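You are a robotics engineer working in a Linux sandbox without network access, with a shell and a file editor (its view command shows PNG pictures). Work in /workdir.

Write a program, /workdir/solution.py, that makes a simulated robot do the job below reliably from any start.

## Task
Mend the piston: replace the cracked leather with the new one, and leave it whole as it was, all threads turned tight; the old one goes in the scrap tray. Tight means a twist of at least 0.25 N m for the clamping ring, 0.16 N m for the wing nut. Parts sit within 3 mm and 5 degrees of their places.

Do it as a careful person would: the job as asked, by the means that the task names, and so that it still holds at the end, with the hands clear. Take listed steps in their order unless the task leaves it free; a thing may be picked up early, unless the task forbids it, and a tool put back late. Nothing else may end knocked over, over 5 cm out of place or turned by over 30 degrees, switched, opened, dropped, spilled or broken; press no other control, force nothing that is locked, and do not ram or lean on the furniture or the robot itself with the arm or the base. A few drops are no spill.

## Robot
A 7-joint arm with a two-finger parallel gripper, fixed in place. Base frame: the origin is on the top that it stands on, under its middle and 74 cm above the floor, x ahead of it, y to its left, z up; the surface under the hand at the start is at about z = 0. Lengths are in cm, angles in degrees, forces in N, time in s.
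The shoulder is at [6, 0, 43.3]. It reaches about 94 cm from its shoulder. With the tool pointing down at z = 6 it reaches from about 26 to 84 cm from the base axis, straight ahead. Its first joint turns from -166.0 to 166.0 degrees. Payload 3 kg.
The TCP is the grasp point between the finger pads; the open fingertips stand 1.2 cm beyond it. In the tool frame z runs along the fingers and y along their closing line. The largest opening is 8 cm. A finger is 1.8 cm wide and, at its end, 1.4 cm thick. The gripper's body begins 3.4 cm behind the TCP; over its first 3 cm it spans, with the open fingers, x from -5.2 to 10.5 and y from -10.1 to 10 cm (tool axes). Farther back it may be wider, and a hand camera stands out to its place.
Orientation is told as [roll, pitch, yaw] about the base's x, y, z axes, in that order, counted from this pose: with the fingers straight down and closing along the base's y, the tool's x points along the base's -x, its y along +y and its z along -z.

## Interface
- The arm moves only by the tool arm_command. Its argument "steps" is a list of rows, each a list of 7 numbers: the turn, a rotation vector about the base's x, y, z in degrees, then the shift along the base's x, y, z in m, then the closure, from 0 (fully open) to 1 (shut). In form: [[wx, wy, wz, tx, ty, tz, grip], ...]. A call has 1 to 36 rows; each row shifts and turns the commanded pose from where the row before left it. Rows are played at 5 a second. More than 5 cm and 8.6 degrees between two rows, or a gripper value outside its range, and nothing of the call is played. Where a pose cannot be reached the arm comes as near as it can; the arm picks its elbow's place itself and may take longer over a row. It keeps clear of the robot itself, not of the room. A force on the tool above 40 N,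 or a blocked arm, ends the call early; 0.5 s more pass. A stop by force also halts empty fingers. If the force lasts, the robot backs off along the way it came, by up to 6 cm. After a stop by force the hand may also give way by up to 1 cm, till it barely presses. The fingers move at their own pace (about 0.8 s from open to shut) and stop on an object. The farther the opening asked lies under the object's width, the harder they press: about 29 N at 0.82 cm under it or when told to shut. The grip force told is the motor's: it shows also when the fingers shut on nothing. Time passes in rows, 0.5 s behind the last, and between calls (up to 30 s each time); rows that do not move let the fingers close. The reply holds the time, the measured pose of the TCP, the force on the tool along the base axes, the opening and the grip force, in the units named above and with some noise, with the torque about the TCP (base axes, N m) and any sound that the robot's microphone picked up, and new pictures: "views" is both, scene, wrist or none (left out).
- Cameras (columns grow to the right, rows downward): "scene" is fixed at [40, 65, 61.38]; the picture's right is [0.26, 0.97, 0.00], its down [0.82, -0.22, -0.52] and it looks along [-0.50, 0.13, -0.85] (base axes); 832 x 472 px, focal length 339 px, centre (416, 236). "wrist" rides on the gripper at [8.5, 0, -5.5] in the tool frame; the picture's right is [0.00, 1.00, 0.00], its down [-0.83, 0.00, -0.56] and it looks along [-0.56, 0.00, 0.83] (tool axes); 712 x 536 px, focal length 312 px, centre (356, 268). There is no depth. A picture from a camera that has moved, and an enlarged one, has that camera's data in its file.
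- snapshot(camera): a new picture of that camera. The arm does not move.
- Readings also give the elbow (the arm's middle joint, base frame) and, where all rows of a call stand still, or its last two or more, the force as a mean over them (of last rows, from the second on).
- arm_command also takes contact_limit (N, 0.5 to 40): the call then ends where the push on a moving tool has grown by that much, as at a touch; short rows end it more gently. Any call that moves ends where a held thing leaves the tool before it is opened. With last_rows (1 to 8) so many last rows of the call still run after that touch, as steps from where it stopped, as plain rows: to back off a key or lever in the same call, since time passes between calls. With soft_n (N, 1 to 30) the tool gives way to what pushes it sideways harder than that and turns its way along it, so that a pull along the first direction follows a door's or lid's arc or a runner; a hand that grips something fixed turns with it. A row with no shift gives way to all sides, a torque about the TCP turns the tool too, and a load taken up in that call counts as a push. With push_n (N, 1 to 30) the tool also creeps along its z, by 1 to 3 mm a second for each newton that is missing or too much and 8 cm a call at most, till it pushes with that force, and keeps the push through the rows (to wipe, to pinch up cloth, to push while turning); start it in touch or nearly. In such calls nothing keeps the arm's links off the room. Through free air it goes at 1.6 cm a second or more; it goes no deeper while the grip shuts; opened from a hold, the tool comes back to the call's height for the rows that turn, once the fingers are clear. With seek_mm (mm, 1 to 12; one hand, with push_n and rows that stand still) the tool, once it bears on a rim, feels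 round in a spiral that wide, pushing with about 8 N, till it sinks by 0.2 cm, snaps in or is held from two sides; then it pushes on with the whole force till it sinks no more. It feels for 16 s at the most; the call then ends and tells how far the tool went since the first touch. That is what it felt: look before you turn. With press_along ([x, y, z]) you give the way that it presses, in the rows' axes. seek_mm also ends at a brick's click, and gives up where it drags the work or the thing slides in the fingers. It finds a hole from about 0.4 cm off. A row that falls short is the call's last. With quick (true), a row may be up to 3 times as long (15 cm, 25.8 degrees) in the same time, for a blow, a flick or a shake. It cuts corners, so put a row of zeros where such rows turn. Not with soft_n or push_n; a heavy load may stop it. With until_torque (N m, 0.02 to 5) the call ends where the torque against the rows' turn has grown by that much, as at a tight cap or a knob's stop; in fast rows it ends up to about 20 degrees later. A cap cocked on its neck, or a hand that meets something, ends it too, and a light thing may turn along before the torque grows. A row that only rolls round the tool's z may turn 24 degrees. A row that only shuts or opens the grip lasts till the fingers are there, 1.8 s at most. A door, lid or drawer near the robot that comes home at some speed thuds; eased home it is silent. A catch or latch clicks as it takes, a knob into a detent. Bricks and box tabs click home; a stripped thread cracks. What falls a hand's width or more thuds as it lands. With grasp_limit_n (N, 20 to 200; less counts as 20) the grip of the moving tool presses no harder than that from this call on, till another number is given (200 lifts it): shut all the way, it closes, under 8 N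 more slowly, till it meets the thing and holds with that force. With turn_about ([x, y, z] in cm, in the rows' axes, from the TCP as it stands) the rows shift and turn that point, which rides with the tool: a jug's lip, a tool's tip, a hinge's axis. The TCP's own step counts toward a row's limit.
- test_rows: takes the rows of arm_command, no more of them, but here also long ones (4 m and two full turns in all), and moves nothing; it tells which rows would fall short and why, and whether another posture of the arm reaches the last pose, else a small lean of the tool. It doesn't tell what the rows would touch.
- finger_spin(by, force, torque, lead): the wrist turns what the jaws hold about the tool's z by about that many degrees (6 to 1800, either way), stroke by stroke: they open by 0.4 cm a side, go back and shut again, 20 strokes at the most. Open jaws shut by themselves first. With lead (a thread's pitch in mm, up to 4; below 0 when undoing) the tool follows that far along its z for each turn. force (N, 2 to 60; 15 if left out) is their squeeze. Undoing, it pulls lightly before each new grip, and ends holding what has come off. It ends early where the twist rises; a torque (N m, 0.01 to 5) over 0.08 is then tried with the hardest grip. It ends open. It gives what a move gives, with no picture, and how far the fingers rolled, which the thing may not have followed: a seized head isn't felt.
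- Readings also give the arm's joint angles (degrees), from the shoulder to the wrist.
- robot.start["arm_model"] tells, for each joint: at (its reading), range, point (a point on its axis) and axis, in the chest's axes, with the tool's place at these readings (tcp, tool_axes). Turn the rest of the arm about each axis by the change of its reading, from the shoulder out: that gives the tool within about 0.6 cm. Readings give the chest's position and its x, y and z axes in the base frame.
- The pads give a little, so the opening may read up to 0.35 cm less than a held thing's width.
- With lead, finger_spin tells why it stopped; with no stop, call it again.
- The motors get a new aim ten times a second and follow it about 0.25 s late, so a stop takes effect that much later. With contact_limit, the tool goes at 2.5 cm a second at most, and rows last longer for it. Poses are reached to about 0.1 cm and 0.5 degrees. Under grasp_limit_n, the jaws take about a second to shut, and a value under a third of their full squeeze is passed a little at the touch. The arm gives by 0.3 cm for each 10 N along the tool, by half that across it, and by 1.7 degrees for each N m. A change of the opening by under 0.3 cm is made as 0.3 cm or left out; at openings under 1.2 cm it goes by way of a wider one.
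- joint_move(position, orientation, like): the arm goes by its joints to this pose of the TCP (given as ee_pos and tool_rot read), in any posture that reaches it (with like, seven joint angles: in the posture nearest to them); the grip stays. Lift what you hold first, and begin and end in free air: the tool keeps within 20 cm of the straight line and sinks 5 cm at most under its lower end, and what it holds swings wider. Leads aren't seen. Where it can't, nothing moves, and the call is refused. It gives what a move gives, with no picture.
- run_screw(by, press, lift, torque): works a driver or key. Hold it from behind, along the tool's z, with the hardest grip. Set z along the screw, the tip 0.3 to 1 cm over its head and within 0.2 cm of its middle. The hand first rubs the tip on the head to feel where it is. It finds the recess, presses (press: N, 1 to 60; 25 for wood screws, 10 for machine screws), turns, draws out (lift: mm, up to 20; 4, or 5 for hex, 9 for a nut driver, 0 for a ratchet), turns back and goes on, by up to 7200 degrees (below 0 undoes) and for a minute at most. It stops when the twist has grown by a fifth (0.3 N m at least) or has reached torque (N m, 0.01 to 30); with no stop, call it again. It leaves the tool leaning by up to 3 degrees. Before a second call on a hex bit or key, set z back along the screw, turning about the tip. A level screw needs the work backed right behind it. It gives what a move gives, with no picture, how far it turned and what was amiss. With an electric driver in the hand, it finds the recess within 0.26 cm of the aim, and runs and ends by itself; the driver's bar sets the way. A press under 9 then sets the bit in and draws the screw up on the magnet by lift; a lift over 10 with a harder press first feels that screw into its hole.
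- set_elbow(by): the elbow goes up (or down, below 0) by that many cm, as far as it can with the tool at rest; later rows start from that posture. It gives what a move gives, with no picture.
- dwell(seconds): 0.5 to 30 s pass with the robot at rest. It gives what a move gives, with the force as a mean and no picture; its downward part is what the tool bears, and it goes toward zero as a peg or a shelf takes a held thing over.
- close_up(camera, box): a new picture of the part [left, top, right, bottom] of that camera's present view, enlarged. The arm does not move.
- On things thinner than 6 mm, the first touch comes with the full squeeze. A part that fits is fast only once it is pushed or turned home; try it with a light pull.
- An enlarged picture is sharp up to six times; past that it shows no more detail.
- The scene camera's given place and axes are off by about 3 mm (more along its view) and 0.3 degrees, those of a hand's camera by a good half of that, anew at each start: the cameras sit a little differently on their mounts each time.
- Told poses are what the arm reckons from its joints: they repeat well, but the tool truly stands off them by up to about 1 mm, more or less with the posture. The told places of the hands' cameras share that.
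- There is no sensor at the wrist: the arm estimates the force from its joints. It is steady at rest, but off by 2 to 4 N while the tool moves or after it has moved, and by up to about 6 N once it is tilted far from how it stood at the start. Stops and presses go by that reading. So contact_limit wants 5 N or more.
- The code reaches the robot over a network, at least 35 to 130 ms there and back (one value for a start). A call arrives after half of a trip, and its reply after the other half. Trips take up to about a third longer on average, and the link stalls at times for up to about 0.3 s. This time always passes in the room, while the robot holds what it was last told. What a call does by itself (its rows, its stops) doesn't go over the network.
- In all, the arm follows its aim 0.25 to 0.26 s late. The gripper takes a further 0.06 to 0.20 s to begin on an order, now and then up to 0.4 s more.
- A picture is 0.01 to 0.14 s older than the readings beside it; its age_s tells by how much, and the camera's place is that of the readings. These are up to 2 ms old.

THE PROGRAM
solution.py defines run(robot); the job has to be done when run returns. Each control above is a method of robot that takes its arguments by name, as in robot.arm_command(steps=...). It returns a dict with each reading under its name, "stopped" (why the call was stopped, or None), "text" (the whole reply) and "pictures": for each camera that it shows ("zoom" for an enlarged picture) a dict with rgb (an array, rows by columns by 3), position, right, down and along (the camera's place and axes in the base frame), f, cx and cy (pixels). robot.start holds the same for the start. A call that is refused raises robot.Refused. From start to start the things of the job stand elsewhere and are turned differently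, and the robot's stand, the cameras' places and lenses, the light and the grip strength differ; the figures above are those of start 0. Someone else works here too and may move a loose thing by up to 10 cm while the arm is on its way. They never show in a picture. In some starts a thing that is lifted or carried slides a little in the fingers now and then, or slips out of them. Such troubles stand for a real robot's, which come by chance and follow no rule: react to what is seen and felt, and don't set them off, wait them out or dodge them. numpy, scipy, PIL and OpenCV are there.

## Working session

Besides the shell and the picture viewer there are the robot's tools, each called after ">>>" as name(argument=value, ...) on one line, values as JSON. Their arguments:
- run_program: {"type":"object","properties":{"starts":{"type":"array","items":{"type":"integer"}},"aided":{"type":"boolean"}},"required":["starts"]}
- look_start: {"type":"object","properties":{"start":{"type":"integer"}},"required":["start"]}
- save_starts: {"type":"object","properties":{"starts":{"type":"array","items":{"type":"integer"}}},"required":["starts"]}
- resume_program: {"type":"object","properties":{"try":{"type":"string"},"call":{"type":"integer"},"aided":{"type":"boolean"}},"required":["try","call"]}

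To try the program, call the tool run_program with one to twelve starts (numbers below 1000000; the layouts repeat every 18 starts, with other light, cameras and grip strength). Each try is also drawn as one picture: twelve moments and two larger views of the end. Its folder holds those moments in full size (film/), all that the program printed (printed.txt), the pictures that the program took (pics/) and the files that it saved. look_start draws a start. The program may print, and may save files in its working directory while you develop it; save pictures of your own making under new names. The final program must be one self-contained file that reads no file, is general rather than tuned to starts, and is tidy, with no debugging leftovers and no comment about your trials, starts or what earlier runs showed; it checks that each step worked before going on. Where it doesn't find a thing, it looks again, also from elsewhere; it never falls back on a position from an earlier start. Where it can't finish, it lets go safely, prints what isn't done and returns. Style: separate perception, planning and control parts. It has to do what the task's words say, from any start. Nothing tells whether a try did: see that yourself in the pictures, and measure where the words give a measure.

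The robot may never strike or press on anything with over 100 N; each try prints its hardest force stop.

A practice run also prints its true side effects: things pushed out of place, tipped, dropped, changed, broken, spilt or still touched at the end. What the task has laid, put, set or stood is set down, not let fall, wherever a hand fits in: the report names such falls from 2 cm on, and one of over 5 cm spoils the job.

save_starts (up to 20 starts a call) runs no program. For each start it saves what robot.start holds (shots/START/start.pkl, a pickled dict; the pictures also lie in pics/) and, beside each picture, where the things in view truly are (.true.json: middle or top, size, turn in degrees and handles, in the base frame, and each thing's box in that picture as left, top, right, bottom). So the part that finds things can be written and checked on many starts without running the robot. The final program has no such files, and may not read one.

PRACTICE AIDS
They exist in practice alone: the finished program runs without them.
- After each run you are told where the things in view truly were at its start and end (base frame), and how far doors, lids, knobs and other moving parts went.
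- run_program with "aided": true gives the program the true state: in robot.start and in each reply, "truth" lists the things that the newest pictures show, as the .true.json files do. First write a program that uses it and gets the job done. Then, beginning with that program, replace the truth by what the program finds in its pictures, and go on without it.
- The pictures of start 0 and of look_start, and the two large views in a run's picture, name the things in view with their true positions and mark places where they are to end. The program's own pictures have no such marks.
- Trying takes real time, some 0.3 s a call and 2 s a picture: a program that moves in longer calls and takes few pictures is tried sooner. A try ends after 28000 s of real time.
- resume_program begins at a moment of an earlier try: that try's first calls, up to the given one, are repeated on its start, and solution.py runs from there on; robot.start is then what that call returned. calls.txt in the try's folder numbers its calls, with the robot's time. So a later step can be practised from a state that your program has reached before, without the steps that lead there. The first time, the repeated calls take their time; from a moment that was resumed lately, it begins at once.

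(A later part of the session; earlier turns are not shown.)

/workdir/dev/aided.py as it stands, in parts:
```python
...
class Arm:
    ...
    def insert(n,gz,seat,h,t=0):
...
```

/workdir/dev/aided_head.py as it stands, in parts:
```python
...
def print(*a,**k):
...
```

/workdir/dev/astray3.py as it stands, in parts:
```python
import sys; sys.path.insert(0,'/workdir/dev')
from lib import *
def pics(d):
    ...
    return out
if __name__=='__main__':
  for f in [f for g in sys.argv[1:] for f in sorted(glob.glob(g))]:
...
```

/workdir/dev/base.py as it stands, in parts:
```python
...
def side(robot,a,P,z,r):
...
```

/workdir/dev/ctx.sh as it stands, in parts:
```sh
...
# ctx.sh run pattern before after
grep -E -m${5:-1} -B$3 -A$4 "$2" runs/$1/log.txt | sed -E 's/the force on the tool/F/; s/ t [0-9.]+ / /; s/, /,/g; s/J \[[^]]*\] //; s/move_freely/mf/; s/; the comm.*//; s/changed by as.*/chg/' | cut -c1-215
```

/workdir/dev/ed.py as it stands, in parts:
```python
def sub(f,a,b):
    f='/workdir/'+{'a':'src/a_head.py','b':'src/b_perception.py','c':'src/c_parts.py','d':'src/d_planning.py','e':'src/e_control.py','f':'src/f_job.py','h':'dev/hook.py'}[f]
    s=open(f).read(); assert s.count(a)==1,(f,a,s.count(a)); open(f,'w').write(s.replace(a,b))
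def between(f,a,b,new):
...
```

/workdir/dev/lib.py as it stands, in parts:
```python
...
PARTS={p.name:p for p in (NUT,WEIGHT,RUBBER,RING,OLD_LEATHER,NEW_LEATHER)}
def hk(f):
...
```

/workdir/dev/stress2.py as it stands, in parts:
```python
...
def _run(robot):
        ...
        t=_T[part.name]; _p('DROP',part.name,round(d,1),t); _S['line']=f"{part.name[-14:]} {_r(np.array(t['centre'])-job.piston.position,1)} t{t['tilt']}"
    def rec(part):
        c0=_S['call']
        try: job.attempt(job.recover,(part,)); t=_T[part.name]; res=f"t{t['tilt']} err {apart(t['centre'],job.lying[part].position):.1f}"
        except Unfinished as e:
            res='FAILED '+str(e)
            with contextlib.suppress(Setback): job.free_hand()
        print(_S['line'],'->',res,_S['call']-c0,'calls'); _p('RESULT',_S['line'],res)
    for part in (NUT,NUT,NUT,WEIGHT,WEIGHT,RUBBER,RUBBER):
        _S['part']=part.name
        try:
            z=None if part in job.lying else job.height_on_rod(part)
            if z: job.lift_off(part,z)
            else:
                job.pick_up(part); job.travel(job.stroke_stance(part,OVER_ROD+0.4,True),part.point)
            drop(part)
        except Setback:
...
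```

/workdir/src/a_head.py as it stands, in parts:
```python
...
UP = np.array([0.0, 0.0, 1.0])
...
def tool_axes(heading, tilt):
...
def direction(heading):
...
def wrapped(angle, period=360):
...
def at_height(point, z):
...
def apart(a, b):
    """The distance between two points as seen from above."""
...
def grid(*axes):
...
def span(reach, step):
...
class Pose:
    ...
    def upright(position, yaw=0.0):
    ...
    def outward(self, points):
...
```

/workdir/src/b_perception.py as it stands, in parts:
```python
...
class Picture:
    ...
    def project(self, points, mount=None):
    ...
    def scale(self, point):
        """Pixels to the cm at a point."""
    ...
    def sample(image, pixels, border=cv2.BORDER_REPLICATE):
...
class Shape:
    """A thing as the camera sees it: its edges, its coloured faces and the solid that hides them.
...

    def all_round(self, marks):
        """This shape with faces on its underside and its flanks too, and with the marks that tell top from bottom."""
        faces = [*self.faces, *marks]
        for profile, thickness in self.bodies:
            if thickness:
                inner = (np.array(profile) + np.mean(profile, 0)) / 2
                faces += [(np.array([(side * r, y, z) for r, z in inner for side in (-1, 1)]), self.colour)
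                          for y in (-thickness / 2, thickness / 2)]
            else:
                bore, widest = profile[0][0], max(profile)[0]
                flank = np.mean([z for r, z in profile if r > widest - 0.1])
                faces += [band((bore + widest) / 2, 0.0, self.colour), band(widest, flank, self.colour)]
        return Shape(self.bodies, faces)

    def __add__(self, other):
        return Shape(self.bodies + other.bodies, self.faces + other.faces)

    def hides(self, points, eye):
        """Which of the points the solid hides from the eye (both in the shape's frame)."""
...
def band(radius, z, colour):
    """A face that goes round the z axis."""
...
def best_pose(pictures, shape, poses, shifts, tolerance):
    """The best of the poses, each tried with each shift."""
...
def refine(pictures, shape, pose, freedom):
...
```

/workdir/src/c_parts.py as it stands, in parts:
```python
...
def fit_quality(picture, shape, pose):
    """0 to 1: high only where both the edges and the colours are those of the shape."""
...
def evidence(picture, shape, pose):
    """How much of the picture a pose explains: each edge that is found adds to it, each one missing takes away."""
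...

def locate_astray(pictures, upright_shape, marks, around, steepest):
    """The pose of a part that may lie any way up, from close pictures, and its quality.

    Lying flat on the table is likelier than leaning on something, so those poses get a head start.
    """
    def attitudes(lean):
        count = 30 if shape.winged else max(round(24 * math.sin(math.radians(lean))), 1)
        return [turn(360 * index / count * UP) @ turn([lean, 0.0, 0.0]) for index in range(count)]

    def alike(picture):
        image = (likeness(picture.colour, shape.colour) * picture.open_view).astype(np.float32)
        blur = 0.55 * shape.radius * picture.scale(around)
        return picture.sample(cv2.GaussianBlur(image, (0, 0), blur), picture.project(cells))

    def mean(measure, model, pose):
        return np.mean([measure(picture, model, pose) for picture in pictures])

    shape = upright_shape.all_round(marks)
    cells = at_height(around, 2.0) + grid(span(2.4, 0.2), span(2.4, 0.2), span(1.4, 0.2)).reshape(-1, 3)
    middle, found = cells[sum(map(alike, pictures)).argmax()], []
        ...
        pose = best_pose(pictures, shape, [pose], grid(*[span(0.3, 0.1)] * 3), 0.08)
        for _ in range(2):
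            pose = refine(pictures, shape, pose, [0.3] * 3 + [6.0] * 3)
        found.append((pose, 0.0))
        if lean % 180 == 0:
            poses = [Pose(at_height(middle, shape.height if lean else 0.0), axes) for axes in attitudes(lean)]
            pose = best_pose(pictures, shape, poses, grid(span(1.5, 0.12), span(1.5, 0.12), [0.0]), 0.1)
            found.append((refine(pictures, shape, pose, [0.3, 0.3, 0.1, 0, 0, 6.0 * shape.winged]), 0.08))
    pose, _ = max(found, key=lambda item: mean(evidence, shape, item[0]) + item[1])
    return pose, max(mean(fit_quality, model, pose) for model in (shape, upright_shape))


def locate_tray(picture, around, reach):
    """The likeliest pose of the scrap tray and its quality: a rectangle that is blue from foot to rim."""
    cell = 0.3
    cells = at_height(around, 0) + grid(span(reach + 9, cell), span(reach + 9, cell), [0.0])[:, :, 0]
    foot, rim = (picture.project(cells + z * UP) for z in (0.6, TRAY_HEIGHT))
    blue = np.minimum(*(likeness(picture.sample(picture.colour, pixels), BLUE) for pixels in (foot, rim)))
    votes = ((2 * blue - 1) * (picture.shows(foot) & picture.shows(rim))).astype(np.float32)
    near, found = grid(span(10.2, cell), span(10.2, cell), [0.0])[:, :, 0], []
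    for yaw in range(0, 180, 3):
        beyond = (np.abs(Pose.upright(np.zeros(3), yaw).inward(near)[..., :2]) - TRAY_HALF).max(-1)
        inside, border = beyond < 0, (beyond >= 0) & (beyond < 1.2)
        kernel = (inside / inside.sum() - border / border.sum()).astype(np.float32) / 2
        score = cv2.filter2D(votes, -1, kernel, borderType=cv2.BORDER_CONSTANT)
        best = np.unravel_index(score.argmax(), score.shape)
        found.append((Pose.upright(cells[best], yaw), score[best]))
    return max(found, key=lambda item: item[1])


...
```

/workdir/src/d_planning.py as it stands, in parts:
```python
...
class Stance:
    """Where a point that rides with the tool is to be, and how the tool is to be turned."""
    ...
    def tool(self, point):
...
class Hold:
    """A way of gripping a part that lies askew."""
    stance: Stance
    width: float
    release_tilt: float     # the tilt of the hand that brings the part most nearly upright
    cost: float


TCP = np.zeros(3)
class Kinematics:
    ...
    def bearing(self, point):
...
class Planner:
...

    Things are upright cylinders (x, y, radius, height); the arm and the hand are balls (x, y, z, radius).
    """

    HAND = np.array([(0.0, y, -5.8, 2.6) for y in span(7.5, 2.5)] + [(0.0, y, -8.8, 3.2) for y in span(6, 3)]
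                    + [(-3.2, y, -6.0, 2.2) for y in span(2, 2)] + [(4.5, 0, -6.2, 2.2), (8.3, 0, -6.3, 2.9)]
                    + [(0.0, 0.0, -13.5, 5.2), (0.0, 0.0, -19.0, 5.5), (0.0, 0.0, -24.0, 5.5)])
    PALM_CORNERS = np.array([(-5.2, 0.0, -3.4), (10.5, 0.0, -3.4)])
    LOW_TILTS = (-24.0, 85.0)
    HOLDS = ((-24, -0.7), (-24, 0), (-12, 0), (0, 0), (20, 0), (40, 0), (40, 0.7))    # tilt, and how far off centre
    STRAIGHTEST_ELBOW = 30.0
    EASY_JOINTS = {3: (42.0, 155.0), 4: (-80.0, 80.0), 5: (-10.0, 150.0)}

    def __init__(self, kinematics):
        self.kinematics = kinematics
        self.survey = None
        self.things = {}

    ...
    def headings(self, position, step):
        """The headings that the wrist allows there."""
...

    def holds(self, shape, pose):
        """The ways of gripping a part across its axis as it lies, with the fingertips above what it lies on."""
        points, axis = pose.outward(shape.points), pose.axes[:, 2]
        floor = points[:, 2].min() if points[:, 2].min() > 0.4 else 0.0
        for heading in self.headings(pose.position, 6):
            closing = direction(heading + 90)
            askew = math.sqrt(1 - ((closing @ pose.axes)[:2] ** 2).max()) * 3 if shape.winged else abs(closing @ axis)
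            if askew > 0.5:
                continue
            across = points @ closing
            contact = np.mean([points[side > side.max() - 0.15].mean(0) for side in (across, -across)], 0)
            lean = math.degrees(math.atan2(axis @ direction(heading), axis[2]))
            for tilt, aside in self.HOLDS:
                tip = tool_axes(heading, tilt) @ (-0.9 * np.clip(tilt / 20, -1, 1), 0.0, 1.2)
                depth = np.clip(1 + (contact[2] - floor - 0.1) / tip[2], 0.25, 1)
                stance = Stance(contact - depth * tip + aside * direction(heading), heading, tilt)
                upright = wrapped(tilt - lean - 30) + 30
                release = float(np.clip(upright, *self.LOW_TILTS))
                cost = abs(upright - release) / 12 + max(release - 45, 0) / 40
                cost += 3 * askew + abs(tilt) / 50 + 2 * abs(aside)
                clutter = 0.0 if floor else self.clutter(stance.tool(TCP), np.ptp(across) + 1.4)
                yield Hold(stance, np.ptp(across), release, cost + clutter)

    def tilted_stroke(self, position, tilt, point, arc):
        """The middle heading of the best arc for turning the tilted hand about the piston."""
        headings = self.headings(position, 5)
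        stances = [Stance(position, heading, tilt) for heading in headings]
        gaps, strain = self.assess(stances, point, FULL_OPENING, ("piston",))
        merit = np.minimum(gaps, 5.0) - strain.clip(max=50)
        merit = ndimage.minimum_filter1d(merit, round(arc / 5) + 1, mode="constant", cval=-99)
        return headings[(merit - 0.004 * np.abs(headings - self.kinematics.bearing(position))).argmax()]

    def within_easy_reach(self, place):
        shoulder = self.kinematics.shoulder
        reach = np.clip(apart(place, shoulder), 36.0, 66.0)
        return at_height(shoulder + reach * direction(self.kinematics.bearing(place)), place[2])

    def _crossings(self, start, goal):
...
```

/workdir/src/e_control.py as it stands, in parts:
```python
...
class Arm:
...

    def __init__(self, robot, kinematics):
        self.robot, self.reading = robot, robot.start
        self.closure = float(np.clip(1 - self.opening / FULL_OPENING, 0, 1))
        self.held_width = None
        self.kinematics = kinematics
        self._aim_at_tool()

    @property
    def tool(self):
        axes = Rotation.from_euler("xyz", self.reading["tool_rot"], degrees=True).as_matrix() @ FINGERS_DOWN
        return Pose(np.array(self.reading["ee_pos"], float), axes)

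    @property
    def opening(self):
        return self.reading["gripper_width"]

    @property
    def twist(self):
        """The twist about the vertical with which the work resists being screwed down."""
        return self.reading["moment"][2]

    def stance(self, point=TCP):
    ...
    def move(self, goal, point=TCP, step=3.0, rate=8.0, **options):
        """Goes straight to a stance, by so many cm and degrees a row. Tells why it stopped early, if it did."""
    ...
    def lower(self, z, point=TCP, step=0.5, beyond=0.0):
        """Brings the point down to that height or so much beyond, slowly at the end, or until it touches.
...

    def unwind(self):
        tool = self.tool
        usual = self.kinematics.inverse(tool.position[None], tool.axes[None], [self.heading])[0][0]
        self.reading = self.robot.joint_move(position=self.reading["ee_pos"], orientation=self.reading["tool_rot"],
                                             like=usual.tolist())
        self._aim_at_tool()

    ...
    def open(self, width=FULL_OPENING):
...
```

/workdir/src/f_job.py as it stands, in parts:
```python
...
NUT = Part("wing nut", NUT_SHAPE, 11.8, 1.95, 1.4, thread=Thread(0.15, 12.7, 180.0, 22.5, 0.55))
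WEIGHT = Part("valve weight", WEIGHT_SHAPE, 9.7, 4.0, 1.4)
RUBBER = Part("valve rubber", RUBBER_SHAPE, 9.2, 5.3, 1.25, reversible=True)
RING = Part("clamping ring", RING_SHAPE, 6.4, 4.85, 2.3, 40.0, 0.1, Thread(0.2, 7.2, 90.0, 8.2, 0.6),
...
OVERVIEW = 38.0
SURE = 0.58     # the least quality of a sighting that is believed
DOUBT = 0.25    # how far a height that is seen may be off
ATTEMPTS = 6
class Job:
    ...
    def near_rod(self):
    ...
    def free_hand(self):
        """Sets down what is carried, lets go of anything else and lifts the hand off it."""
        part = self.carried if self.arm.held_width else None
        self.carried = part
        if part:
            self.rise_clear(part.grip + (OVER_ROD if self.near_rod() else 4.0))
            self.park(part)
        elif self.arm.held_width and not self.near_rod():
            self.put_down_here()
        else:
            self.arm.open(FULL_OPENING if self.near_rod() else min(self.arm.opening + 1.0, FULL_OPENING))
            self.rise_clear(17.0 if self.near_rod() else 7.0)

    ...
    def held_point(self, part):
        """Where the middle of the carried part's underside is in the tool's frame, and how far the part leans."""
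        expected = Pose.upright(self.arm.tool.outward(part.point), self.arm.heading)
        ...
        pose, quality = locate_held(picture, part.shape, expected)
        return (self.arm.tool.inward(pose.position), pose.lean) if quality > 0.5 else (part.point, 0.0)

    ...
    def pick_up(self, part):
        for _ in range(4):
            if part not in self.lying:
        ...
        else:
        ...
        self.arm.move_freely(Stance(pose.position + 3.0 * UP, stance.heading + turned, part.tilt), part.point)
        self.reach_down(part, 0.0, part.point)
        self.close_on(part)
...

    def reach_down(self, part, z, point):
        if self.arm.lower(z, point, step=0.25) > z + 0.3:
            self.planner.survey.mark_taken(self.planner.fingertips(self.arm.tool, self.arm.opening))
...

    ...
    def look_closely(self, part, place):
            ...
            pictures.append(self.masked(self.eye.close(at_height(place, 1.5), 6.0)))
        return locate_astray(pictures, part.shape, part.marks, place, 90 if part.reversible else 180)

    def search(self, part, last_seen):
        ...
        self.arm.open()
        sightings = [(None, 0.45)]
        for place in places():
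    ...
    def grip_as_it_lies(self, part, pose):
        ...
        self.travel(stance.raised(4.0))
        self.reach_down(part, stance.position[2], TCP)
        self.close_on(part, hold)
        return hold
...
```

View /workdir/pics/show.png

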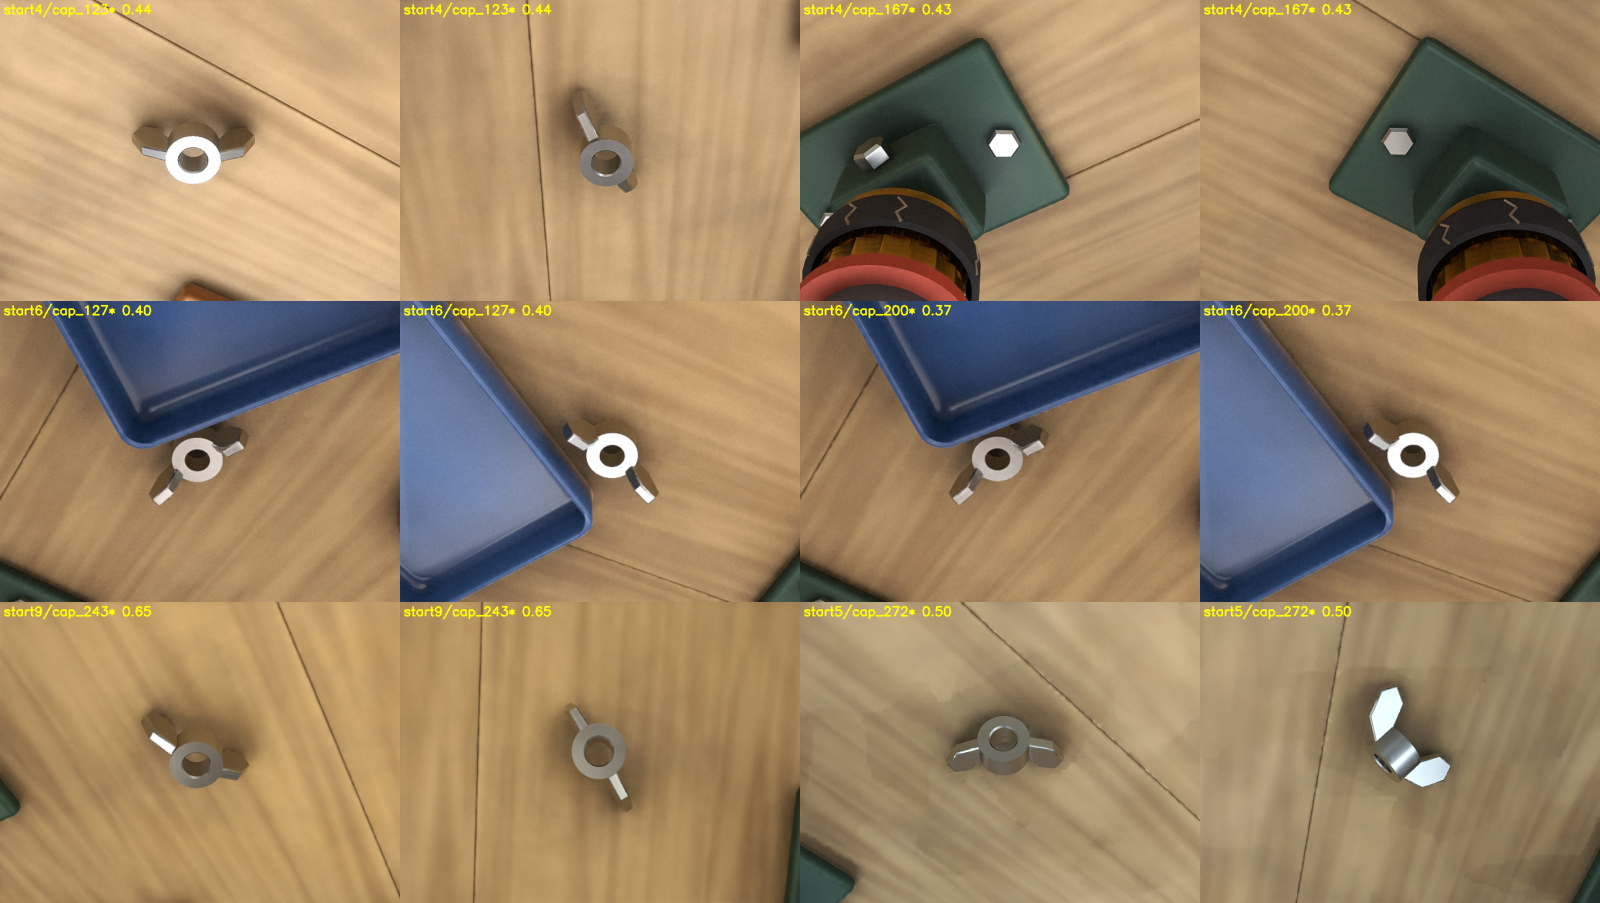

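```bash
cd /workdir; python3 - <<'E'
import sys; sys.path.insert(0,'/workdir/dev')
from ed import *
between('b','    def all_round(self, marks):','    def __add__','''    def all_round(self, marks):
        """This shape with faces on its underside and its flanks too, and with the marks that tell top from bottom.

        Flanks mirror the table when seen aslant, so their points lie a little inside, where such a view misses them.
        """
        faces, sunk = [*self.faces, *marks], 0.08
        for profile, thickness in self.bodies:
            if thickness:
                inner = (np.array(profile) + np.mean(profile, 0)) / 2
                faces += [(np.array([(side * r, y, z) for r, z in inner for side in (-1, 1)]), self.colour)
                          for y in (sunk - thickness / 2, thickness / 2 - sunk)]
            else:
                bore, widest = profile[0][0], max(profile)[0]
                flank = np.mean([z for r, z in profile if r > widest - 0.1])
                faces += [band((bore + widest) / 2, 0.0, self.colour), band(widest - sunk, flank, self.colour)]
        return Shape(self.bodies, faces)

''')
sub('c','def locate_astray(pictures, upright_shape, marks, around, steepest):','def locate_astray(pictures, shape, around, steepest):')
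sub('c','''    def mean(measure, model, pose):
        return np.mean([measure(picture, model, pose) for picture in pictures])

    shape = upright_shape.all_round(marks)
''','''    def mean(measure, pose):
        return np.mean([measure(picture, shape, pose) for picture in pictures])

''')
sub('c','''    pose, _ = max(found, key=lambda item: mean(evidence, shape, item[0]) + item[1])
    return pose, max(mean(fit_quality, model, pose) for model in (shape, upright_shape))
''','''    pose, _ = max(found, key=lambda item: mean(evidence, item[0]) + item[1])
    return pose, mean(fit_quality, pose)
''')
sub('c','''        blur = 0.55 * shape.radius * picture.scale(around)
        return picture.sample(cv2.GaussianBlur(image, (0, 0), blur), picture.project(cells))
''','''        inner, outer = (cv2.GaussianBlur(image, (0, 0), share * shape.radius * picture.scale(around))
                        for share in (0.55, 1.3))
        return picture.sample(inner - outer, picture.project(cells))
''')
sub('f','locate_astray(pictures, part.shape, part.marks, place,','locate_astray(pictures, part.shape.all_round(part.marks), place,')
E
cat > dev/astray4.py <<'E'
import sys; sys.path.insert(0,'/workdir/dev')
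from astray3 import *
from multiprocessing import Pool
cv2.setNumThreads(1)
def one(f):
    d=hk(f); part=PARTS[d['name']]; ps=pics(d); t=d['truth'][part.name]; around=[a for a in d['args'] if isinstance(a,np.ndarray)][0]
    pose,q=locate_astray(ps,part.shape.all_round(part.marks),around,90 if part.reversible else 180)
    return f[5:].replace('_locate_astray','').replace('start','').replace('/cap',''),part.name,apart(around,t['centre']),np.linalg.norm(pose.outward(UP*part.shape.height/2)-t['centre']),pose.lean,t['tilt'],q,d['q']
if __name__=='__main__':
    fs=[f for g in sys.argv[1:] for f in sorted(glob.glob(g))]
    with Pool(2) as p: R=p.map(one,fs,1)
    for n in PARTS:
        ok=[];false=[]
        for f,name,off,err,lean,tilt,q,q0 in R:
            if name!=n: continue
            dl=abs(lean-tilt) if n!='valve rubber' else min(abs(lean-tilt),abs(180-lean-tilt))
            if off>4.5: false.append(q)
            elif err<0.4 and dl<6: ok.append(q)
            else: print('BAD',f,'off %.1f err %.1f lean %.0f/%s q %.2f (%.2f)'%(off,err,lean,tilt,q,q0))
        print(n,len(ok),'ok',np.round(sorted(ok)[:6],2),len(false),'false',np.round(sorted(false)[::-1][:8],2))
E
ls runs/03[12]*/cap_*astray* | wc -l; OMP_NUM_THREADS=1 timeout 575 python3 dev/astray4.py 'runs/031*/cap_*astray*' 'runs/032_start[4-7]/cap_[0-2]*astray*' 'runs/032_start[78]/cap_[6-9]*astray*' 'runs/032_start9/cap_*astray*'
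```

```text
229
BAD 032_6_127_nut.pkl off 0.4 err 2.2 lean 166/0 q 0.50 (0.40)
BAD 032_6_165_nut.pkl off 0.4 err 0.9 lean 180/0 q 0.49 (0.43)
BAD 032_6_200_nut.pkl off 0.4 err 0.9 lean 180/0 q 0.50 (0.37)
BAD 032_6_238_nut.pkl off 0.4 err 0.8 lean 180/0 q 0.50 (0.42)
BAD 032_6_273_nut.pkl off 0.4 err 0.9 lean 180/0 q 0.48 (0.42)
wing nut 35 ok [0.63 0.63 0.64 0.68 0.68 0.71] 54 false [0.45 0.44 0.44 0.44 0.44 0.43 0.43 0.43]
valve weight 20 ok [0.72 0.73 0.74 0.74 0.74 0.74] 0 false []
valve rubber 6 ok [0.87 0.88 0.88 0.88 0.88 0.89] 6 false [0. 0. 0. 0. 0. 0.]
clamping ring 10 ok [0.71 0.72 0.76 0.77 0.77 0.77] 0 false []
cracked leather 6 ok [0.73 0.73 0.74 0.79 0.79 0.8 ] 6 false [0.45 0.44 0.43 0.42 0.41 0.41]
new leather 6 ok [0.71 0.72 0.78 0.78 0.79 0.8 ] 0 false []
```

```bash
cd /workdir; tail -12 runs/032_start9/log.txt | sed -E 's/ F \[.*\] Mz \S+ w/ w/; s/ held.*//' | cut -c1-200; echo; awk '/DROP valve weight/{f=1} f' runs/032_start8/log.txt | grep -E "SEE|SETB|reach_down|MOVED" | sed -E 's/ Mz \S+ w/ w/; s/ held.*//; s/J \[.*\]//' | cut -c1-190 | head -24
```

```text
246 open<free_hand<_attempt t 479.6 [33.55, 9.08, 16.45] [0.1, 0.4, 149.9] w 4.59 J [-36, 2, 47, 174, -23, 5, -116]   
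STEP recover wing nut
247 open<search<recover t 480.8 [33.55, 9.08, 16.44] [0.1, 0.4, 149.9] w 7.99 J [-36, 2, 47, 174, -23, 5, -116]   
248 move_freely<travel<view t 481.9 [33.55, 9.08, 16.44] [0.1, 0.4, 149.9] w 7.99 J [-36, 2, 47, 174, -23, 5, -116]  !!SHORT 
  !!SETBACK the arm was
249 open<free_hand<_attempt t 482.7 [33.55, 9.08, 16.44] [0.1, 0.4, 149.9] w 7.99 J [-36, 2, 47, 174, -23, 5, -116]   
STEP recover wing nut
250 open<search<recover t 483.5 [33.55, 9.08, 16.44] [0.1, 0.4, 149.9] w 7.99 J [-36, 2, 47, 174, -23, 5, -116]   
251 move_freely<travel<view t 484.5 [33.55, 9.08, 16.44] [0.1, 0.4, 149.9] w 7.99 J [-36, 2, 47, 174, -23, 5, -116]  !!SHORT 
  !!SETBACK the arm was
252 open<free_hand<rec t 485.3 [33.55, 9.08, 16.44] [0.1, 0.4, 149.9] w 7.99 J [-36, 2, 47, 174, -23, 5, -116]   
RESULT wing nut [-5.9, -12.4, 1.3] t180 FAILED the arm was

  SEE locate_on_rod valve weight q 0.18 at [51.99, 7.9, 11.29] yaw 0 lean 0.0 err [-0.61, 6.4, 11.24] true tilt 180 yaw -2.0 pic 836 0.0s
  SEE locate_on_rod valve weight q 0.14 at [51.99, 7.9, 9.79] yaw 0 lean 0.0 err [-0.61, 6.4, 9.74] true tilt 180 yaw -2.0 pic 839 0.0s
  SEE locate_astray valve weight q 0.67 at [52.55, 1.44, 1.44] yaw 0 lean 180.0 err [-0.05, -0.06, -0.11] true tilt 180 yaw -2.0 pic 859 4.2s
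863 lower<reach_down<grip_as_it_lies t 1871.1 [52.47, 1.54, 2.06] [0.1, -23.8, 114.9] F [-1.0, -1.2, 0.3] w 5.66    in row 15: the force on the tool changed by as much as was ask
864 lower<reach_down<grip_as_it_lies t 1872.8 [52.5, 1.53, 2.05] [0.1, -23.8, 114.9] F [-1.3, -2.3, -0.1] w 5.66    in row 5: the force on the tool changed by as much as was aske
  !!SETBACK the hand met something on its way to the valve weight [52.6, 1.5, 0.8] yaw -2.0 tilt 180
  SEE locate_astray valve weight q 0.70 at [52.56, 1.46, 1.45] yaw 0 lean 180.0 err [-0.04, -0.04, -0.1] true tilt 180 yaw -2.0 pic 886 4.5s
894 lower<reach_down<grip_as_it_lies t 1934.4 [52.24, 1.03, 2.18] [0.2, -24.0, 54.8] F [-2.1, -0.8, -0.6] w 5.66    
895 lower<reach_down<grip_as_it_lies t 1936.3 [52.23, 1.02, 2.08] [0.3, -24.0, 54.7] F [-2.9, -2.6, -1.4] w 5.66    in row 6: the force on the tool changed by as much as was aske
896 lower<reach_down<grip_as_it_lies t 1937.9 [52.21, 1.01, 2.07] [0.3, -24.0, 54.7] F [-2.0, -0.9, -0.6] w 5.66    in row 5: the force on the tool changed by as much as was aske
  !!SETBACK the hand met something on its way to the valve weight [52.6, 1.5, 0.8] yaw -2.0 tilt 180
  SEE locate_astray valve weight q 0.68 at [52.57, 1.46, 1.44] yaw 0 lean 180.0 err [-0.03, -0.04, -0.11] true tilt 180 yaw -2.0 pic 918 4.0s
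923 lower<reach_down<grip_as_it_lies t 1984.8 [53.12, 1.15, 2.48] [0.0, -24.0, 150.7] F [-0.2, -1.4, 0.1] w 5.66    in row 15: the force on the tool changed by as much as was ask
924 lower<reach_down<grip_as_it_lies t 1986.3 [53.12, 1.16, 2.48] [-0.1, -24.0, 150.7] F [-1.2, -0.1, 0.8] w 5.66    in row 4: the force on the tool changed by as much as was aske
  !!SETBACK the hand met something on its way to the valve weight [52.6, 1.5, 0.8] yaw -2.0 tilt 180
  SEE locate_astray valve weight q 0.69 at [52.54, 1.47, 1.41] yaw 0 lean 180.0 err [-0.06, -0.03, -0.14] true tilt 180 yaw -2.0 pic 946 3.9s
954 lower<reach_down<grip_as_it_lies t 2050.0 [52.52, 1.61, 2.09] [0.0, -24.0, 114.8] F [-1.5, -2.0, -0.9] w 5.66    in row 15: the force on the tool changed by as much as was ask
955 lower<reach_down<grip_as_it_lies t 2051.6 [52.52, 1.62, 2.08] [-0.1, -24.0, 114.8] F [-3.2, -0.8, 0.0] w 5.66    in row 5: the force on the tool changed by as much as was aske
  !!SETBACK the hand met something on its way to the valve weight [52.6, 1.5, 0.8] yaw -2.0 tilt 180
  SEE locate_astray valve weight q 0.68 at [52.55, 1.46, 1.41] yaw 0 lean 180.0 err [-0.05, -0.04, -0.14] true tilt 180 yaw -2.0 pic 977 3.8s
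981 lower<reach_down<grip_as_it_lies t 2098.6 [52.51, 1.57, 2.11] [-0.1, -24.2, 114.8] F [-2.5, -1.1, 0.4] w 5.66    
982 lower<reach_down<grip_as_it_lies t 2100.7 [52.52, 1.61, 2.06] [-0.1, -24.1, 114.9] F [-1.2, -0.3, 1.2] w 5.66    in row 6: the force on the tool changed by as much as was aske
983 lower<reach_down<grip_as_it_lies t 2102.3 [52.54, 1.61, 2.06] [-0.1, -24.1, 114.9] F [-1.5, -0.8, 0.8] w 5.66    in row 5: the force on the tool changed by as much as was aske
  !!SETBACK the hand met something on its way to the valve weight [52.6, 1.5, 0.8] yaw -2.0 tilt 180
```

```bash
cd /workdir; sed -n '240,246p' runs/032_start9/calls.txt; grep -E "^24[0-5] " runs/032_start9/log.txt | sed -E 's/ F \[.*\] Mz \S+ w/ w/; s/ held.*//' | cut -c1-200
cat > solution.py <<'E'
def run(robot):
    def go(*row,n=1):
        r=robot.arm_command(steps=[[*row,0.0]]*n); print(row,n,r['ee_pos'],r['joint angles'],[ (k,v) for k,v in r.items() if k.startswith('out')],r['stopped'])
    print(robot.start['arm_model']['range'])
    print(robot.test_rows(steps=[[0,0,0,0,0,0.03,0.0]]*7)['text'][:900])
    go(0,0,0,0,0,0.03,n=7)
    go(0,0,0,0.028,0.009,0,n=2)
    go(0,0,0,0,0,0.03,n=7)
E
```

```text
240 461.4 s close_up
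241 466.6 s arm_command
242 467.6 s arm_command
243 467.6 s close_up
244 477.6 s arm_command
245 478.6 s arm_command
246 479.6 s arm_command
241 move_freely<travel<look_closely t 466.6 [33.75, 8.98, 16.47] [0.1, 0.1, 153.5] w 7.99 J [-28, 2, 41, 174, -15, 5, -126]   
242 move_freely<travel<look_closely t 467.6 [33.66, 9.05, 16.44] [0.0, 0.1, 153.4] w 7.99 J [-33, 2, 46, 174, -17, 5, -124]   
244 open<grip_as_it_lies<set_right t 477.6 [33.66, 9.06, 16.42] [0.0, 0.0, 153.9] w 3.6 J [-33, 2, 46, 174, -17, 5, -124]   
245 move_freely<travel<grip_as_it_lies t 478.6 [33.55, 9.09, 16.45] [0.1, 0.5, 149.9] w 3.6 J [-36, 2, 47, 174, -23, 5, -116]  !!SHORT 
```

>>> resume_program(try="032_start9", call=247)

```text
start 9: the program ran to its end; ended at 485 s after 4 calls; force stops 0; side effects: none; picture: runs/033_start9/film.png
truly, at the start (base frame, cm): new leather middle [44.7, 41.0, 0.9], turned -83.0 degrees; valve rubber middle [37.0, 23.0, 9.4], turned 0.0 degrees; valve weight middle [37.0, 23.0, 10.4], turned 0.0 degrees; clamping ring middle [37.0, 23.0, 7.8], turned 0.0 degrees; wing nut middle [37.0, 23.0, 13.0], turned 0.0 degrees; cracked leather middle [37.0, 23.0, 6.9], turned 0.0 degrees; pist scrap top [53.7, 22.0, 0.4], turned -156.0 degrees; scrap tray middle [53.7, 22.0, 1.3], turned -156.0 degrees
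truly, at the end (base frame, cm): new leather middle [44.7, 41.0, 0.9], turned -83.0 degrees; valve rubber middle [37.0, 23.0, 9.4], turned 0.0 degrees; valve weight middle [37.0, 23.0, 10.4], turned 0.0 degrees; clamping ring middle [37.0, 23.0, 7.8], turned 0.0 degrees; wing nut middle [31.1, 10.5, 1.2], turned -145.0 degrees; cracked leather middle [37.0, 23.0, 6.9], turned 0.0 degrees; pist scrap top [53.7, 22.0, 0.4], turned -156.0 degrees; scrap tray middle [53.7, 22.0, 1.3], turned -156.0 degrees
[[-164.0, 164.0], [-99.0, 99.0], [-164.0, 164.0], [6.0, 174.0], [-164.0, 164.0], [-33.0, 179.0], [-209.0, 119.0]]
would fall short: row 1, 2, 3, 4, 5, 6, 7 (row 1: joint 4 at its end (1 is at the shoulder); short by 3.0 cm and 0.0 degrees; another posture of the arm reaches the last pose)
(0, 0, 0, 0, 0, 0.03) 7 [33.56, 9.1, 16.45] [-35.6, 2.2, 47.0, 173.5, -23.0, 5.1, -115.6] [('out of reach, approached as far as the arm can', 'row 1 (row 1: joint 4 at its end (1 is at the shoulder); short by 3.0 cm and 0.0 degrees)')] None
(0, 0, 0, 0.028, 0.009, 0) 2 [39.15, 10.88, 16.43] [-28.8, 9.7, 38.5, 162.6, -33.8, 11.4, -107.4] [] None
(0, 0, 0, 0, 0, 0.03) 7 [39.11, 10.94, 37.51] [-20.3, -40.2, 39.0, 157.5, 28.1, 58.5, -153.9] [] None
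```

```bash
cd /workdir; python3 - <<'E'
import sys; sys.path.insert(0,'/workdir/dev')
from ed import *
sub('e','''    def unwind(self):''','''    @property
    def folded(self):
        """Whether the elbow is bent as far as it goes."""
        return self.reading["joint angles"][3] > self.kinematics.limits[3, 1] - 3

    def unwind(self):''')
sub('f','''        part = self.carried if self.arm.held_width else None
''','''        here = self.arm.stance()
        if self.arm.folded and (here.position[2] > 16 or not self.near_rod()):
            outward = 6 * direction(self.kinematics.bearing(here.position))
            self.arm.move(replace(here, position=here.position + outward), contact_limit=8)
        part = self.carried if self.arm.held_width else None
''')
sub('f','sightings = [(None, 0.45)]','sightings = [(None, FAIRLY_SURE)]')
sub('f','''SURE = 0.58     # the least quality of a sighting that is believed
''','''SURE = 0.58     # the least quality of a sighting that is believed at once
FAIRLY_SURE = 0.5
''')
sub('f','if quality > 0.5 else (part.point, 0.0)','if quality > FAIRLY_SURE else (part.point, 0.0)')
E
cat > /tmp/d.py <<'E'
import sys; sys.path.insert(0,'/workdir/dev')
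from astray3 import *
import astray3
d=hk(glob.glob('runs/032_start6/cap_165*')[0]); ps=pics(d); t=d['truth']['wing nut']; around=[a for a in d['args'] if isinstance(a,np.ndarray)][0]
shape=NUT.shape.all_round(())
print(around,t)
tp=refine(ps,shape,Pose.upright(at_height(t['centre'],0),t['yaw']),[.3,.3,.1,0,0,6])
print('true',tp.position,[evidence(p,shape,tp) for p in ps],[fit_quality(p,shape,tp) for p in ps])
src=open('src/c_parts.py').read(); i=src.index('def locate_astray'); j=src.index('def locate_tray')
exec(src[i:j].replace("    pose, _ = max(found","    print(middle); [print(p.position,round(p.lean),round(p.yaw),b,round(mean(evidence,p),2)) for p,b in found]\n    pose, _ = max(found"))
locate_astray(ps,shape,around,180)
E
python3 /tmp/d.py
```

```text
[53.542 20.493  1.   ] {'name': 'wing nut', 'centre': [53.1, 20.5, 1.2], 'size': [5.0, 2.0, 2.4], 'yaw': 163.0, 'tilt': 0, 'foot_top_z': [0.0, 2.4]}
true [53.111 20.549 -0.008] [np.float64(1.1929715972585775), np.float64(1.1808398374577158)] [0.8196226818736545, 0.8174105787308371]
[55.342 21.693  3.4  ]
[54.399 21.262  2.384] 2 96 0.0 0.52
[54.031 21.708  0.016] 0 -60 0.08 0.41
[54.002 21.111  2.159] 15 120 0.0 0.52
[54.018 21.047  2.411] 31 108 0.0 0.5
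[53.509 21.217  2.671] 46 107 0.0 0.47
[53.218 21.188  3.014] 63 97 0.0 0.52
[53.269 21.253  3.406] 73 97 0.0 0.52
[54.266 20.265  2.47 ] 88 158 0.0 0.5
[54.151 21.142  3.32 ] 107 144 0.0 0.46
[54.487 21.726  3.691] 118 11 0.0 0.44
[54.022 22.023  4.556] 136 108 0.0 0.46
[54.339 21.352  3.498] 152 23 0.0 0.53
[54.289 21.277  3.732] 166 -13 0.0 0.53
[54.325 21.275  3.475] 179 -35 0.0 0.54
[53.894 20.849  2.408] 180 11 0.08 0.55
```

```bash
cd /workdir; python3 - <<'E'
import sys; sys.path.insert(0,'/workdir/dev')
from ed import *
between('c','''    def mean(measure, pose):''','''    pose, _ = max(found''','''    def fitted(poses, shifts, freedom):
        pose = best_pose(pictures, shape, poses, shifts, 0.2)
        pose = best_pose(pictures, shape, [pose], grid(*[span(reach, 0.1) for reach in freedom[:3]]), 0.08)
        return refine(pictures, shape, refine(pictures, shape, pose, freedom), freedom)

    def mean(measure, pose):
        return np.mean([measure(picture, shape, pose) for picture in pictures])

    cells = at_height(around, 2.0) + grid(span(2.4, 0.2), span(2.4, 0.2), span(1.4, 0.2)).reshape(-1, 3)
    middle, found = cells[sum(map(alike, pictures)).argmax()], []
    for lean in range(0, steepest + 1, 15):
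        poses = [Pose(middle - axes @ shape.middle, axes) for axes in attitudes(lean)]
        found.append((fitted(poses, grid(*[span(0.9, 0.3)] * 3), [0.3] * 3 + [6.0] * 3), 0.0))
        if lean % 180 == 0:
            poses = [Pose(at_height(around, shape.height if lean else 0.0), axes) for axes in attitudes(lean)]
            shifts = grid(span(3.0, 0.2), span(3.0, 0.2), [0.0])
            found.append((fitted(poses, shifts, [0.3, 0.3, 0.1, 0, 0, 6.0 * shape.winged]), 0.08))
''')
# grip that tolerates an early touch
sub('d','''    width: float
    release_tilt: float ''','''    width: float
    leeway: float           # how much higher the fingers would still hold it
    release_tilt: float ''')
sub('d','''            contact = np.mean([points[side > side.max() - 0.15].mean(0) for side in (across, -across)], 0)
''','''            patches = [points[side > side.max() - 0.15] for side in (across, -across)]
            contact = np.mean([patch.mean(0) for patch in patches], 0)
            top = min(patch[:, 2].max() for patch in patches)
''')
sub('d','''                yield Hold(stance, np.ptp(across), release, cost + clutter)''','''                leeway = max(top - (stance.position + tip)[2] - 0.3, 0.3)
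                yield Hold(stance, np.ptp(across), leeway, release, cost + clutter)''')
sub('f','self.reach_down(part, 0.0, part.point)','self.reach_down(part, 0.0, part.point, 0.3)')
sub('f','''    def reach_down(self, part, z, point):
        if self.arm.lower(z, point, step=0.25) > z + 0.3:''','''    def reach_down(self, part, z, point, leeway):
        if self.arm.lower(z, point, step=0.25) > z + leeway:''')
sub('f','''        self.reach_down(part, stance.position[2], TCP)
''','''        self.reach_down(part, stance.position[2], TCP, hold.leeway)
''')
E
OMP_NUM_THREADS=1 timeout 575 python3 dev/astray4.py 'runs/031*/cap_*astray*' 'runs/032_start[4-7]/cap_[0-2]*astray*' 'runs/032_start[78]/cap_[6-9]*astray*' 'runs/032_start9/cap_*astray*'; grep -E "SEE locate_astray|SETBACK|RESULT" runs/032_start8/log.txt | grep -v "err \[-\?[0-9][0-9]\|q 0.[23]" | sed -E 's/SEE locate_astray wing nut//; s/ [0-9.]+s$//' | cut -c1-140 | head -24
```

```text
wing nut 40 ok [0.63 0.63 0.64 0.68 0.68 0.71] 54 false [0.45 0.44 0.44 0.44 0.44 0.43 0.43 0.43]
valve weight 20 ok [0.72 0.73 0.74 0.74 0.74 0.74] 0 false []
valve rubber 6 ok [0.87 0.88 0.88 0.88 0.88 0.89] 6 false [0. 0. 0. 0. 0. 0.]
clamping ring 10 ok [0.71 0.72 0.76 0.76 0.77 0.77] 0 false []
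cracked leather 6 ok [0.73 0.73 0.74 0.79 0.79 0.8 ] 6 false [0.47 0.45 0.44 0.43 0.42 0.4 ]
new leather 6 ok [0.71 0.72 0.78 0.78 0.79 0.8 ] 0 false []
   q 0.44 at [35.37, -5.77, 2.44] yaw -166 lean 180.0 err [-0.13, 0.03, 0.04] true tilt 180 yaw 16.0 pic 125
  !!SETBACK the wing nut is not to be seen [35.5, -5.8, 1.2] yaw 16.0 tilt 180
   q 0.46 at [35.41, -5.78, 2.39] yaw -164 lean 180.0 err [-0.09, 0.02, -0.01] true tilt 180 yaw 16.0 pic 161
   q 0.66 at [46.33, -4.48, 0.99] yaw 45 lean 91.7 err [-0.02, -0.03, -0.04] true tilt 90 yaw -135.0 pic 200
   q 0.53 at [53.89, -10.2, 1.41] yaw -38 lean 122.7 err [-0.03, 0.0, -0.14] true tilt 122 yaw 142.0 pic 224
   q 0.56 at [53.91, -10.2, 1.38] yaw -38 lean 122.3 err [-0.01, -0.0, -0.16] true tilt 122 yaw 142.0 pic 243
   q 0.44 at [51.43, -9.66, 1.38] yaw 41 lean 120.5 err [-0.07, -0.12, -0.13] true tilt 122 yaw 43.0 pic 284
   q 0.55 at [51.41, -9.65, 1.46] yaw 43 lean 122.6 err [-0.1, -0.08, -0.08] true tilt 122 yaw 43.0 pic 311
   q 0.44 at [51.41, -9.52, 1.46] yaw 46 lean 122.7 err [-0.06, -0.11, -0.09] true tilt 122 yaw -134.0 pic 345
   q 0.54 at [51.38, -9.49, 1.48] yaw 47 lean 122.8 err [-0.08, -0.08, -0.07] true tilt 122 yaw -134.0 pic 372
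  !!SETBACK the wing nut does not come to lie upright [52.4, -10.7, 0.9] yaw 42.0 tilt 122
   q 0.55 at [51.73, -9.98, 1.45] yaw 42 lean 122.8 err [0.01, -0.03, -0.1] true tilt 122 yaw 42.0 pic 415
   q 0.44 at [52.04, -10.04, 1.5] yaw 45 lean 122.6 err [-0.05, -0.06, -0.05] true tilt 122 yaw -135.0 pic 456
   q 0.55 at [52.02, -10.02, 1.48] yaw 45 lean 123.0 err [-0.06, -0.02, -0.08] true tilt 122 yaw -135.0 pic 475
   q 0.48 at [51.53, -9.64, 1.47] yaw 40 lean 122.8 err [-0.02, -0.1, -0.08] true tilt 122 yaw 40.0 pic 516
   q 0.56 at [51.53, -9.61, 1.5] yaw 40 lean 122.8 err [-0.02, -0.08, -0.05] true tilt 122 yaw 40.0 pic 543
   q 0.60 at [50.95, -9.11, 1.03] yaw 44 lean 90.2 err [-0.02, -0.07, 0.03] true tilt 90 yaw -135.0 pic 577
   q 0.81 at [55.76, -8.34, -0.09] yaw 104 lean 0.0 err [-0.04, -0.04, -0.09] true tilt 0 yaw 105.0 pic 599
RESULT wing nut [-16.5, -13.7, 1.2] t180 t0 err 0.1
   q 0.78 at [45.2, -2.53, -0.05] yaw 13 lean 0.0 err [-0.0, -0.03, -0.05] true tilt 0 yaw 13.0 pic 647
RESULT wing nut [-6.8, -10.4, 1.2] t0 t0 err 0.0
   q 0.47 at [39.55, -1.76, 2.36] yaw 36 lean 180.0 err [-0.05, -0.06, -0.04] true tilt 180 yaw -162.0 pic 692
  !!SETBACK the fingers did not get hold of the wing nut [39.5, -1.6, 1.2] yaw 128.0 tilt 180
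   q 0.44 at [39.48, -1.73, 2.37] yaw 129 lean 180.0 err [-0.02, -0.03, -0.03] true tilt 180 yaw 128.0 pic 736
```

```bash
cd /workdir; f=runs/032_start8/log.txt; awk '($1>=161 && $1<=285 && $1+0==$1)' $f | grep -E "set_right|grip_as" | grep -vE "^[0-9]+ (open<grip|move_freely<travel<grip)" | sed -E 's/ t [0-9.]+ / /; s/ F \[.*\] Mz \S+ w/ w/; s/J \[[^]]*\]//; s/<recover|<set_right|<grip_as_it_lies//g; s/in row.*/STOP/' | cut -c1-150
```

```text
180 lower<reach_down [35.38, -5.55, 2.07] [0.3, -23.8, 107.8] w 6.29    
181 lower<reach_down [35.41, -5.56, 1.6] [0.3, -23.8, 107.8] w 6.29    
182 grip<close_on [35.41, -5.55, 1.59] [0.3, -23.8, 107.5] w 4.88  held [0.4, -0.01, 0.25] z1.2 y17.0 t180  
183 rise [35.4, -5.5, 5.56] [0.3, -23.8, 107.6] w 4.88  held [0.35, -0.04, 0.24] z5.2 y17.0 t180  
184 move_freely<travel [35.34, -5.58, 7.99] [0.3, -23.8, 107.5] w 4.88  held [0.37, 0.01, 0.26] z7.6 y17.0 t180  
185 move_freely<travel [41.39, -6.72, 8.02] [-0.2, 0.0, 107.7] w 4.85  held [0.3, -0.02, 0.22] z7.8 y17.0 t156  
186 move_freely<travel [50.55, -8.45, 8.0] [0.0, 0.0, -44.6] w 4.88  held [0.35, 0.0, 0.3] z7.7 y-135.0 t156  
187 move_freely<travel [50.63, -8.63, 8.01] [0.1, 85.0, -44.9] w 4.88  held [0.32, 0.0, 0.3] z8.3 y-134.0 t71  
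188 move_freely<travel [50.5, -8.59, 7.99] [0.2, 84.9, -44.7] w 4.88  held [0.33, -0.01, 0.25] z8.3 y-134.0 t71  
189 lower [50.54, -8.56, 5.46] [0.4, 85.0, -44.6] w 4.88  held [0.37, 0.01, 0.32] z5.8 y-134.0 t71  
190 lower [50.51, -8.54, 4.98] [0.2, 85.0, -44.7] w 4.88  held [0.35, 0.02, 0.29] z5.3 y-134.0 t71  
191 open [50.51, -8.54, 4.98] [0.3, 85.0, -44.7] w 7.96    
192 rise [50.52, -8.56, 10.0] [0.1, 84.9, -44.9] w 7.96    
204 lower<reach_down [47.48, -5.67, 2.0] [0.0, -24.0, 136.9] w 6.25    
205 lower<reach_down [47.44, -5.65, 1.52] [0.0, -24.0, 136.9] w 6.25    
206 grip<close_on [47.45, -5.65, 1.52] [0.0, -24.0, 136.9] w 4.88  held [-0.17, -0.08, 0.65] z1.0 y-135.0 t90  
207 rise [47.47, -5.71, 5.57] [0.0, -23.9, 136.9] w 4.88  held [-0.18, -0.04, 0.6] z5.1 y-135.0 t90  
208 move_freely<travel [47.38, -5.66, 6.64] [0.0, -24.0, 136.9] w 4.88  held [-0.19, -0.07, 0.68] z6.1 y-135.0 t90  
209 move_freely<travel [47.49, -5.71, 6.6] [0.1, 0.0, 136.7] w 4.88  held [-0.14, -0.02, 0.6] z6.0 y-135.0 t66  
210 move_freely<travel [56.44, -8.59, 6.63] [0.0, 0.1, 16.7] w 4.88  held [-0.18, 0.04, 0.63] z6.0 y105.0 t66  
211 move_freely<travel [56.4, -8.59, 6.62] [-1.3, 67.8, 15.4] w 4.88  held [-0.2, 0.04, 0.63] z6.2 y106.0 t3  
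212 move_freely<travel [56.4, -8.53, 6.56] [0.2, 67.9, 16.2] w 4.88  held [-0.14, -0.03, 0.62] z6.2 y106.0 t3  
213 lower [56.48, -8.59, 4.08] [0.6, 67.5, 17.1] w 4.88  held [-0.16, 0.03, 0.6] z3.7 y106.0 t2  
214 lower [56.49, -8.55, 3.63] [0.6, 67.5, 17.1] w 4.88  held [-0.2, -0.01, 0.64] z3.2 y106.0 t2  
215 open [56.49, -8.54, 3.63] [0.6, 67.5, 17.1] w 7.96    
216 rise [56.46, -8.56, 8.59] [0.7, 67.5, 17.1] w 7.96    
266 lower<reach_down [53.16, -11.21, 2.1] [0.2, -24.0, 53.0] w 6.25    
267 lower<reach_down [53.13, -11.21, 1.64] [0.2, -24.0, 53.0] w 6.25    
268 grip<close_on [53.14, -11.22, 1.65] [0.2, -24.0, 53.0] w 4.85  held [0.06, 0.0, 0.8] z0.9 y142.0 t122  
269 rise [53.1, -11.19, 5.59] [0.2, -24.0, 52.9] w 4.85  held [0.07, -0.05, 0.83] z4.8 y142.0 t122  
270 move_freely<travel [53.1, -11.18, 8.05] [0.0, -24.0, 53.0] w 4.85  held [0.06, -0.05, 0.79] z7.3 y142.0 t122  
271 move_freely<travel [50.49, -8.55, 8.08] [-2.6, 85.3, -47.4] w 4.85  held [0.09, -0.03, 0.8] z8.1 y46.0 t13  
272 move_freely<travel [50.5, -8.58, 8.07] [-2.7, 85.1, -47.4] w 4.85  held [0.1, -0.01, 0.83] z8.1 y46.0 t13  
273 lower [50.49, -8.51, 5.49] [3.1, 85.1, -42.1] w 4.85  held [0.08, 0.01, 0.84] z5.5 y45.0 t13  
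274 lower [50.51, -8.58, 5.0] [3.1, 85.1, -42.1] w 4.85  held [0.07, -0.02, 0.84] z5.0 y45.0 t13  
275 open [50.51, -8.59, 5.0] [3.1, 85.1, -42.1] w 7.96    
276 rise [50.54, -8.54, 9.97] [3.1, 85.1, -42.1] w 7.96    
```

```bash
cd /workdir; python3 - <<'E'
import sys; sys.path.insert(0,'/workdir/dev')
from ed import *
between('d','    def holds(self, shape, pose):','    def tilted_stroke','''    def holds(self, shape, pose):
        """The ways of gripping a part across its axis as it lies, with the fingertips above what it lies on."""
        points, axis = pose.outward(shape.points), pose.axes[:, 2]
        floor = points[:, 2].min() if points[:, 2].min() > 0.4 else 0.0
        for heading in self.headings(pose.position, 6):
            closing = direction(heading + 90)
            askew = math.sqrt(1 - ((closing @ pose.axes)[:2] ** 2).max()) * 3 if shape.winged else abs(closing @ axis)
            if askew > 0.5:
                continue
            across = points @ closing
            patches = [points[side > side.max() - 0.15] for side in (across, -across)]
            contact = np.mean([patch.mean(0) for patch in patches], 0)
            top = min(patch[:, 2].max() for patch in patches)
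            lean = math.degrees(math.atan2(axis @ direction(heading), axis[2]))
            rests_on_side = np.ptp(points @ np.cross(closing, axis)) < 2 * shape.height
            for tilt, aside in self.HOLDS:
                tip = tool_axes(heading, tilt) @ (-0.9 * np.clip(tilt / 20, -1, 1), 0.0, 1.2)
                depth = np.clip(1 + (contact[2] - floor - 0.1) / tip[2], 0.25, 1)
                stance = Stance(contact - depth * tip + aside * direction(heading), heading, tilt)
                leeway = max(top - (stance.position + tip)[2] - 0.3, 0.3)
                release, lean_left = self._righting(tilt, lean, rests_on_side)
                cost = lean_left / 12 + 3 * askew + abs(tilt) / 50 + 2 * abs(aside)
                clutter = 0.0 if floor else self.clutter(stance.tool(TCP), np.ptp(across) + 1.4)
                yield Hold(stance, np.ptp(across), leeway, release, cost + clutter)

    @staticmethod
    def _righting(tilt, lean, rests_on_side):
        """The tilt at which to let go of a leaning part that was gripped at this tilt, and the lean that is left.

        Beyond 45 degrees the palm keeps the part off the table. That is only worth it for a part that would
        otherwise tip back; one that can rest on its side is turned over in several goes.
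        """
        upright = wrapped(tilt - lean - 30) + 30
        release = float(np.clip(upright, -24, 45 if rests_on_side else np.clip(upright - 30, 45, 85)))
        return release, abs(upright - release)

''')
sub('d','''    LOW_TILTS = (-24.0, 85.0)
''','')
E
grep -n LOW_TILTS src/*.py; sed -i 's/for part in (NUT,NUT,NUT,WEIGHT,WEIGHT,RUBBER,RUBBER):/for part in (NUT,NUT,WEIGHT,WEIGHT,RUBBER,RING,RING):/' dev/stress2.py; cat src/[a-z]_*.py dev/hook.py dev/stress2.py > solution.py; python3 -c "import solution"
```

```text
(no output)
```

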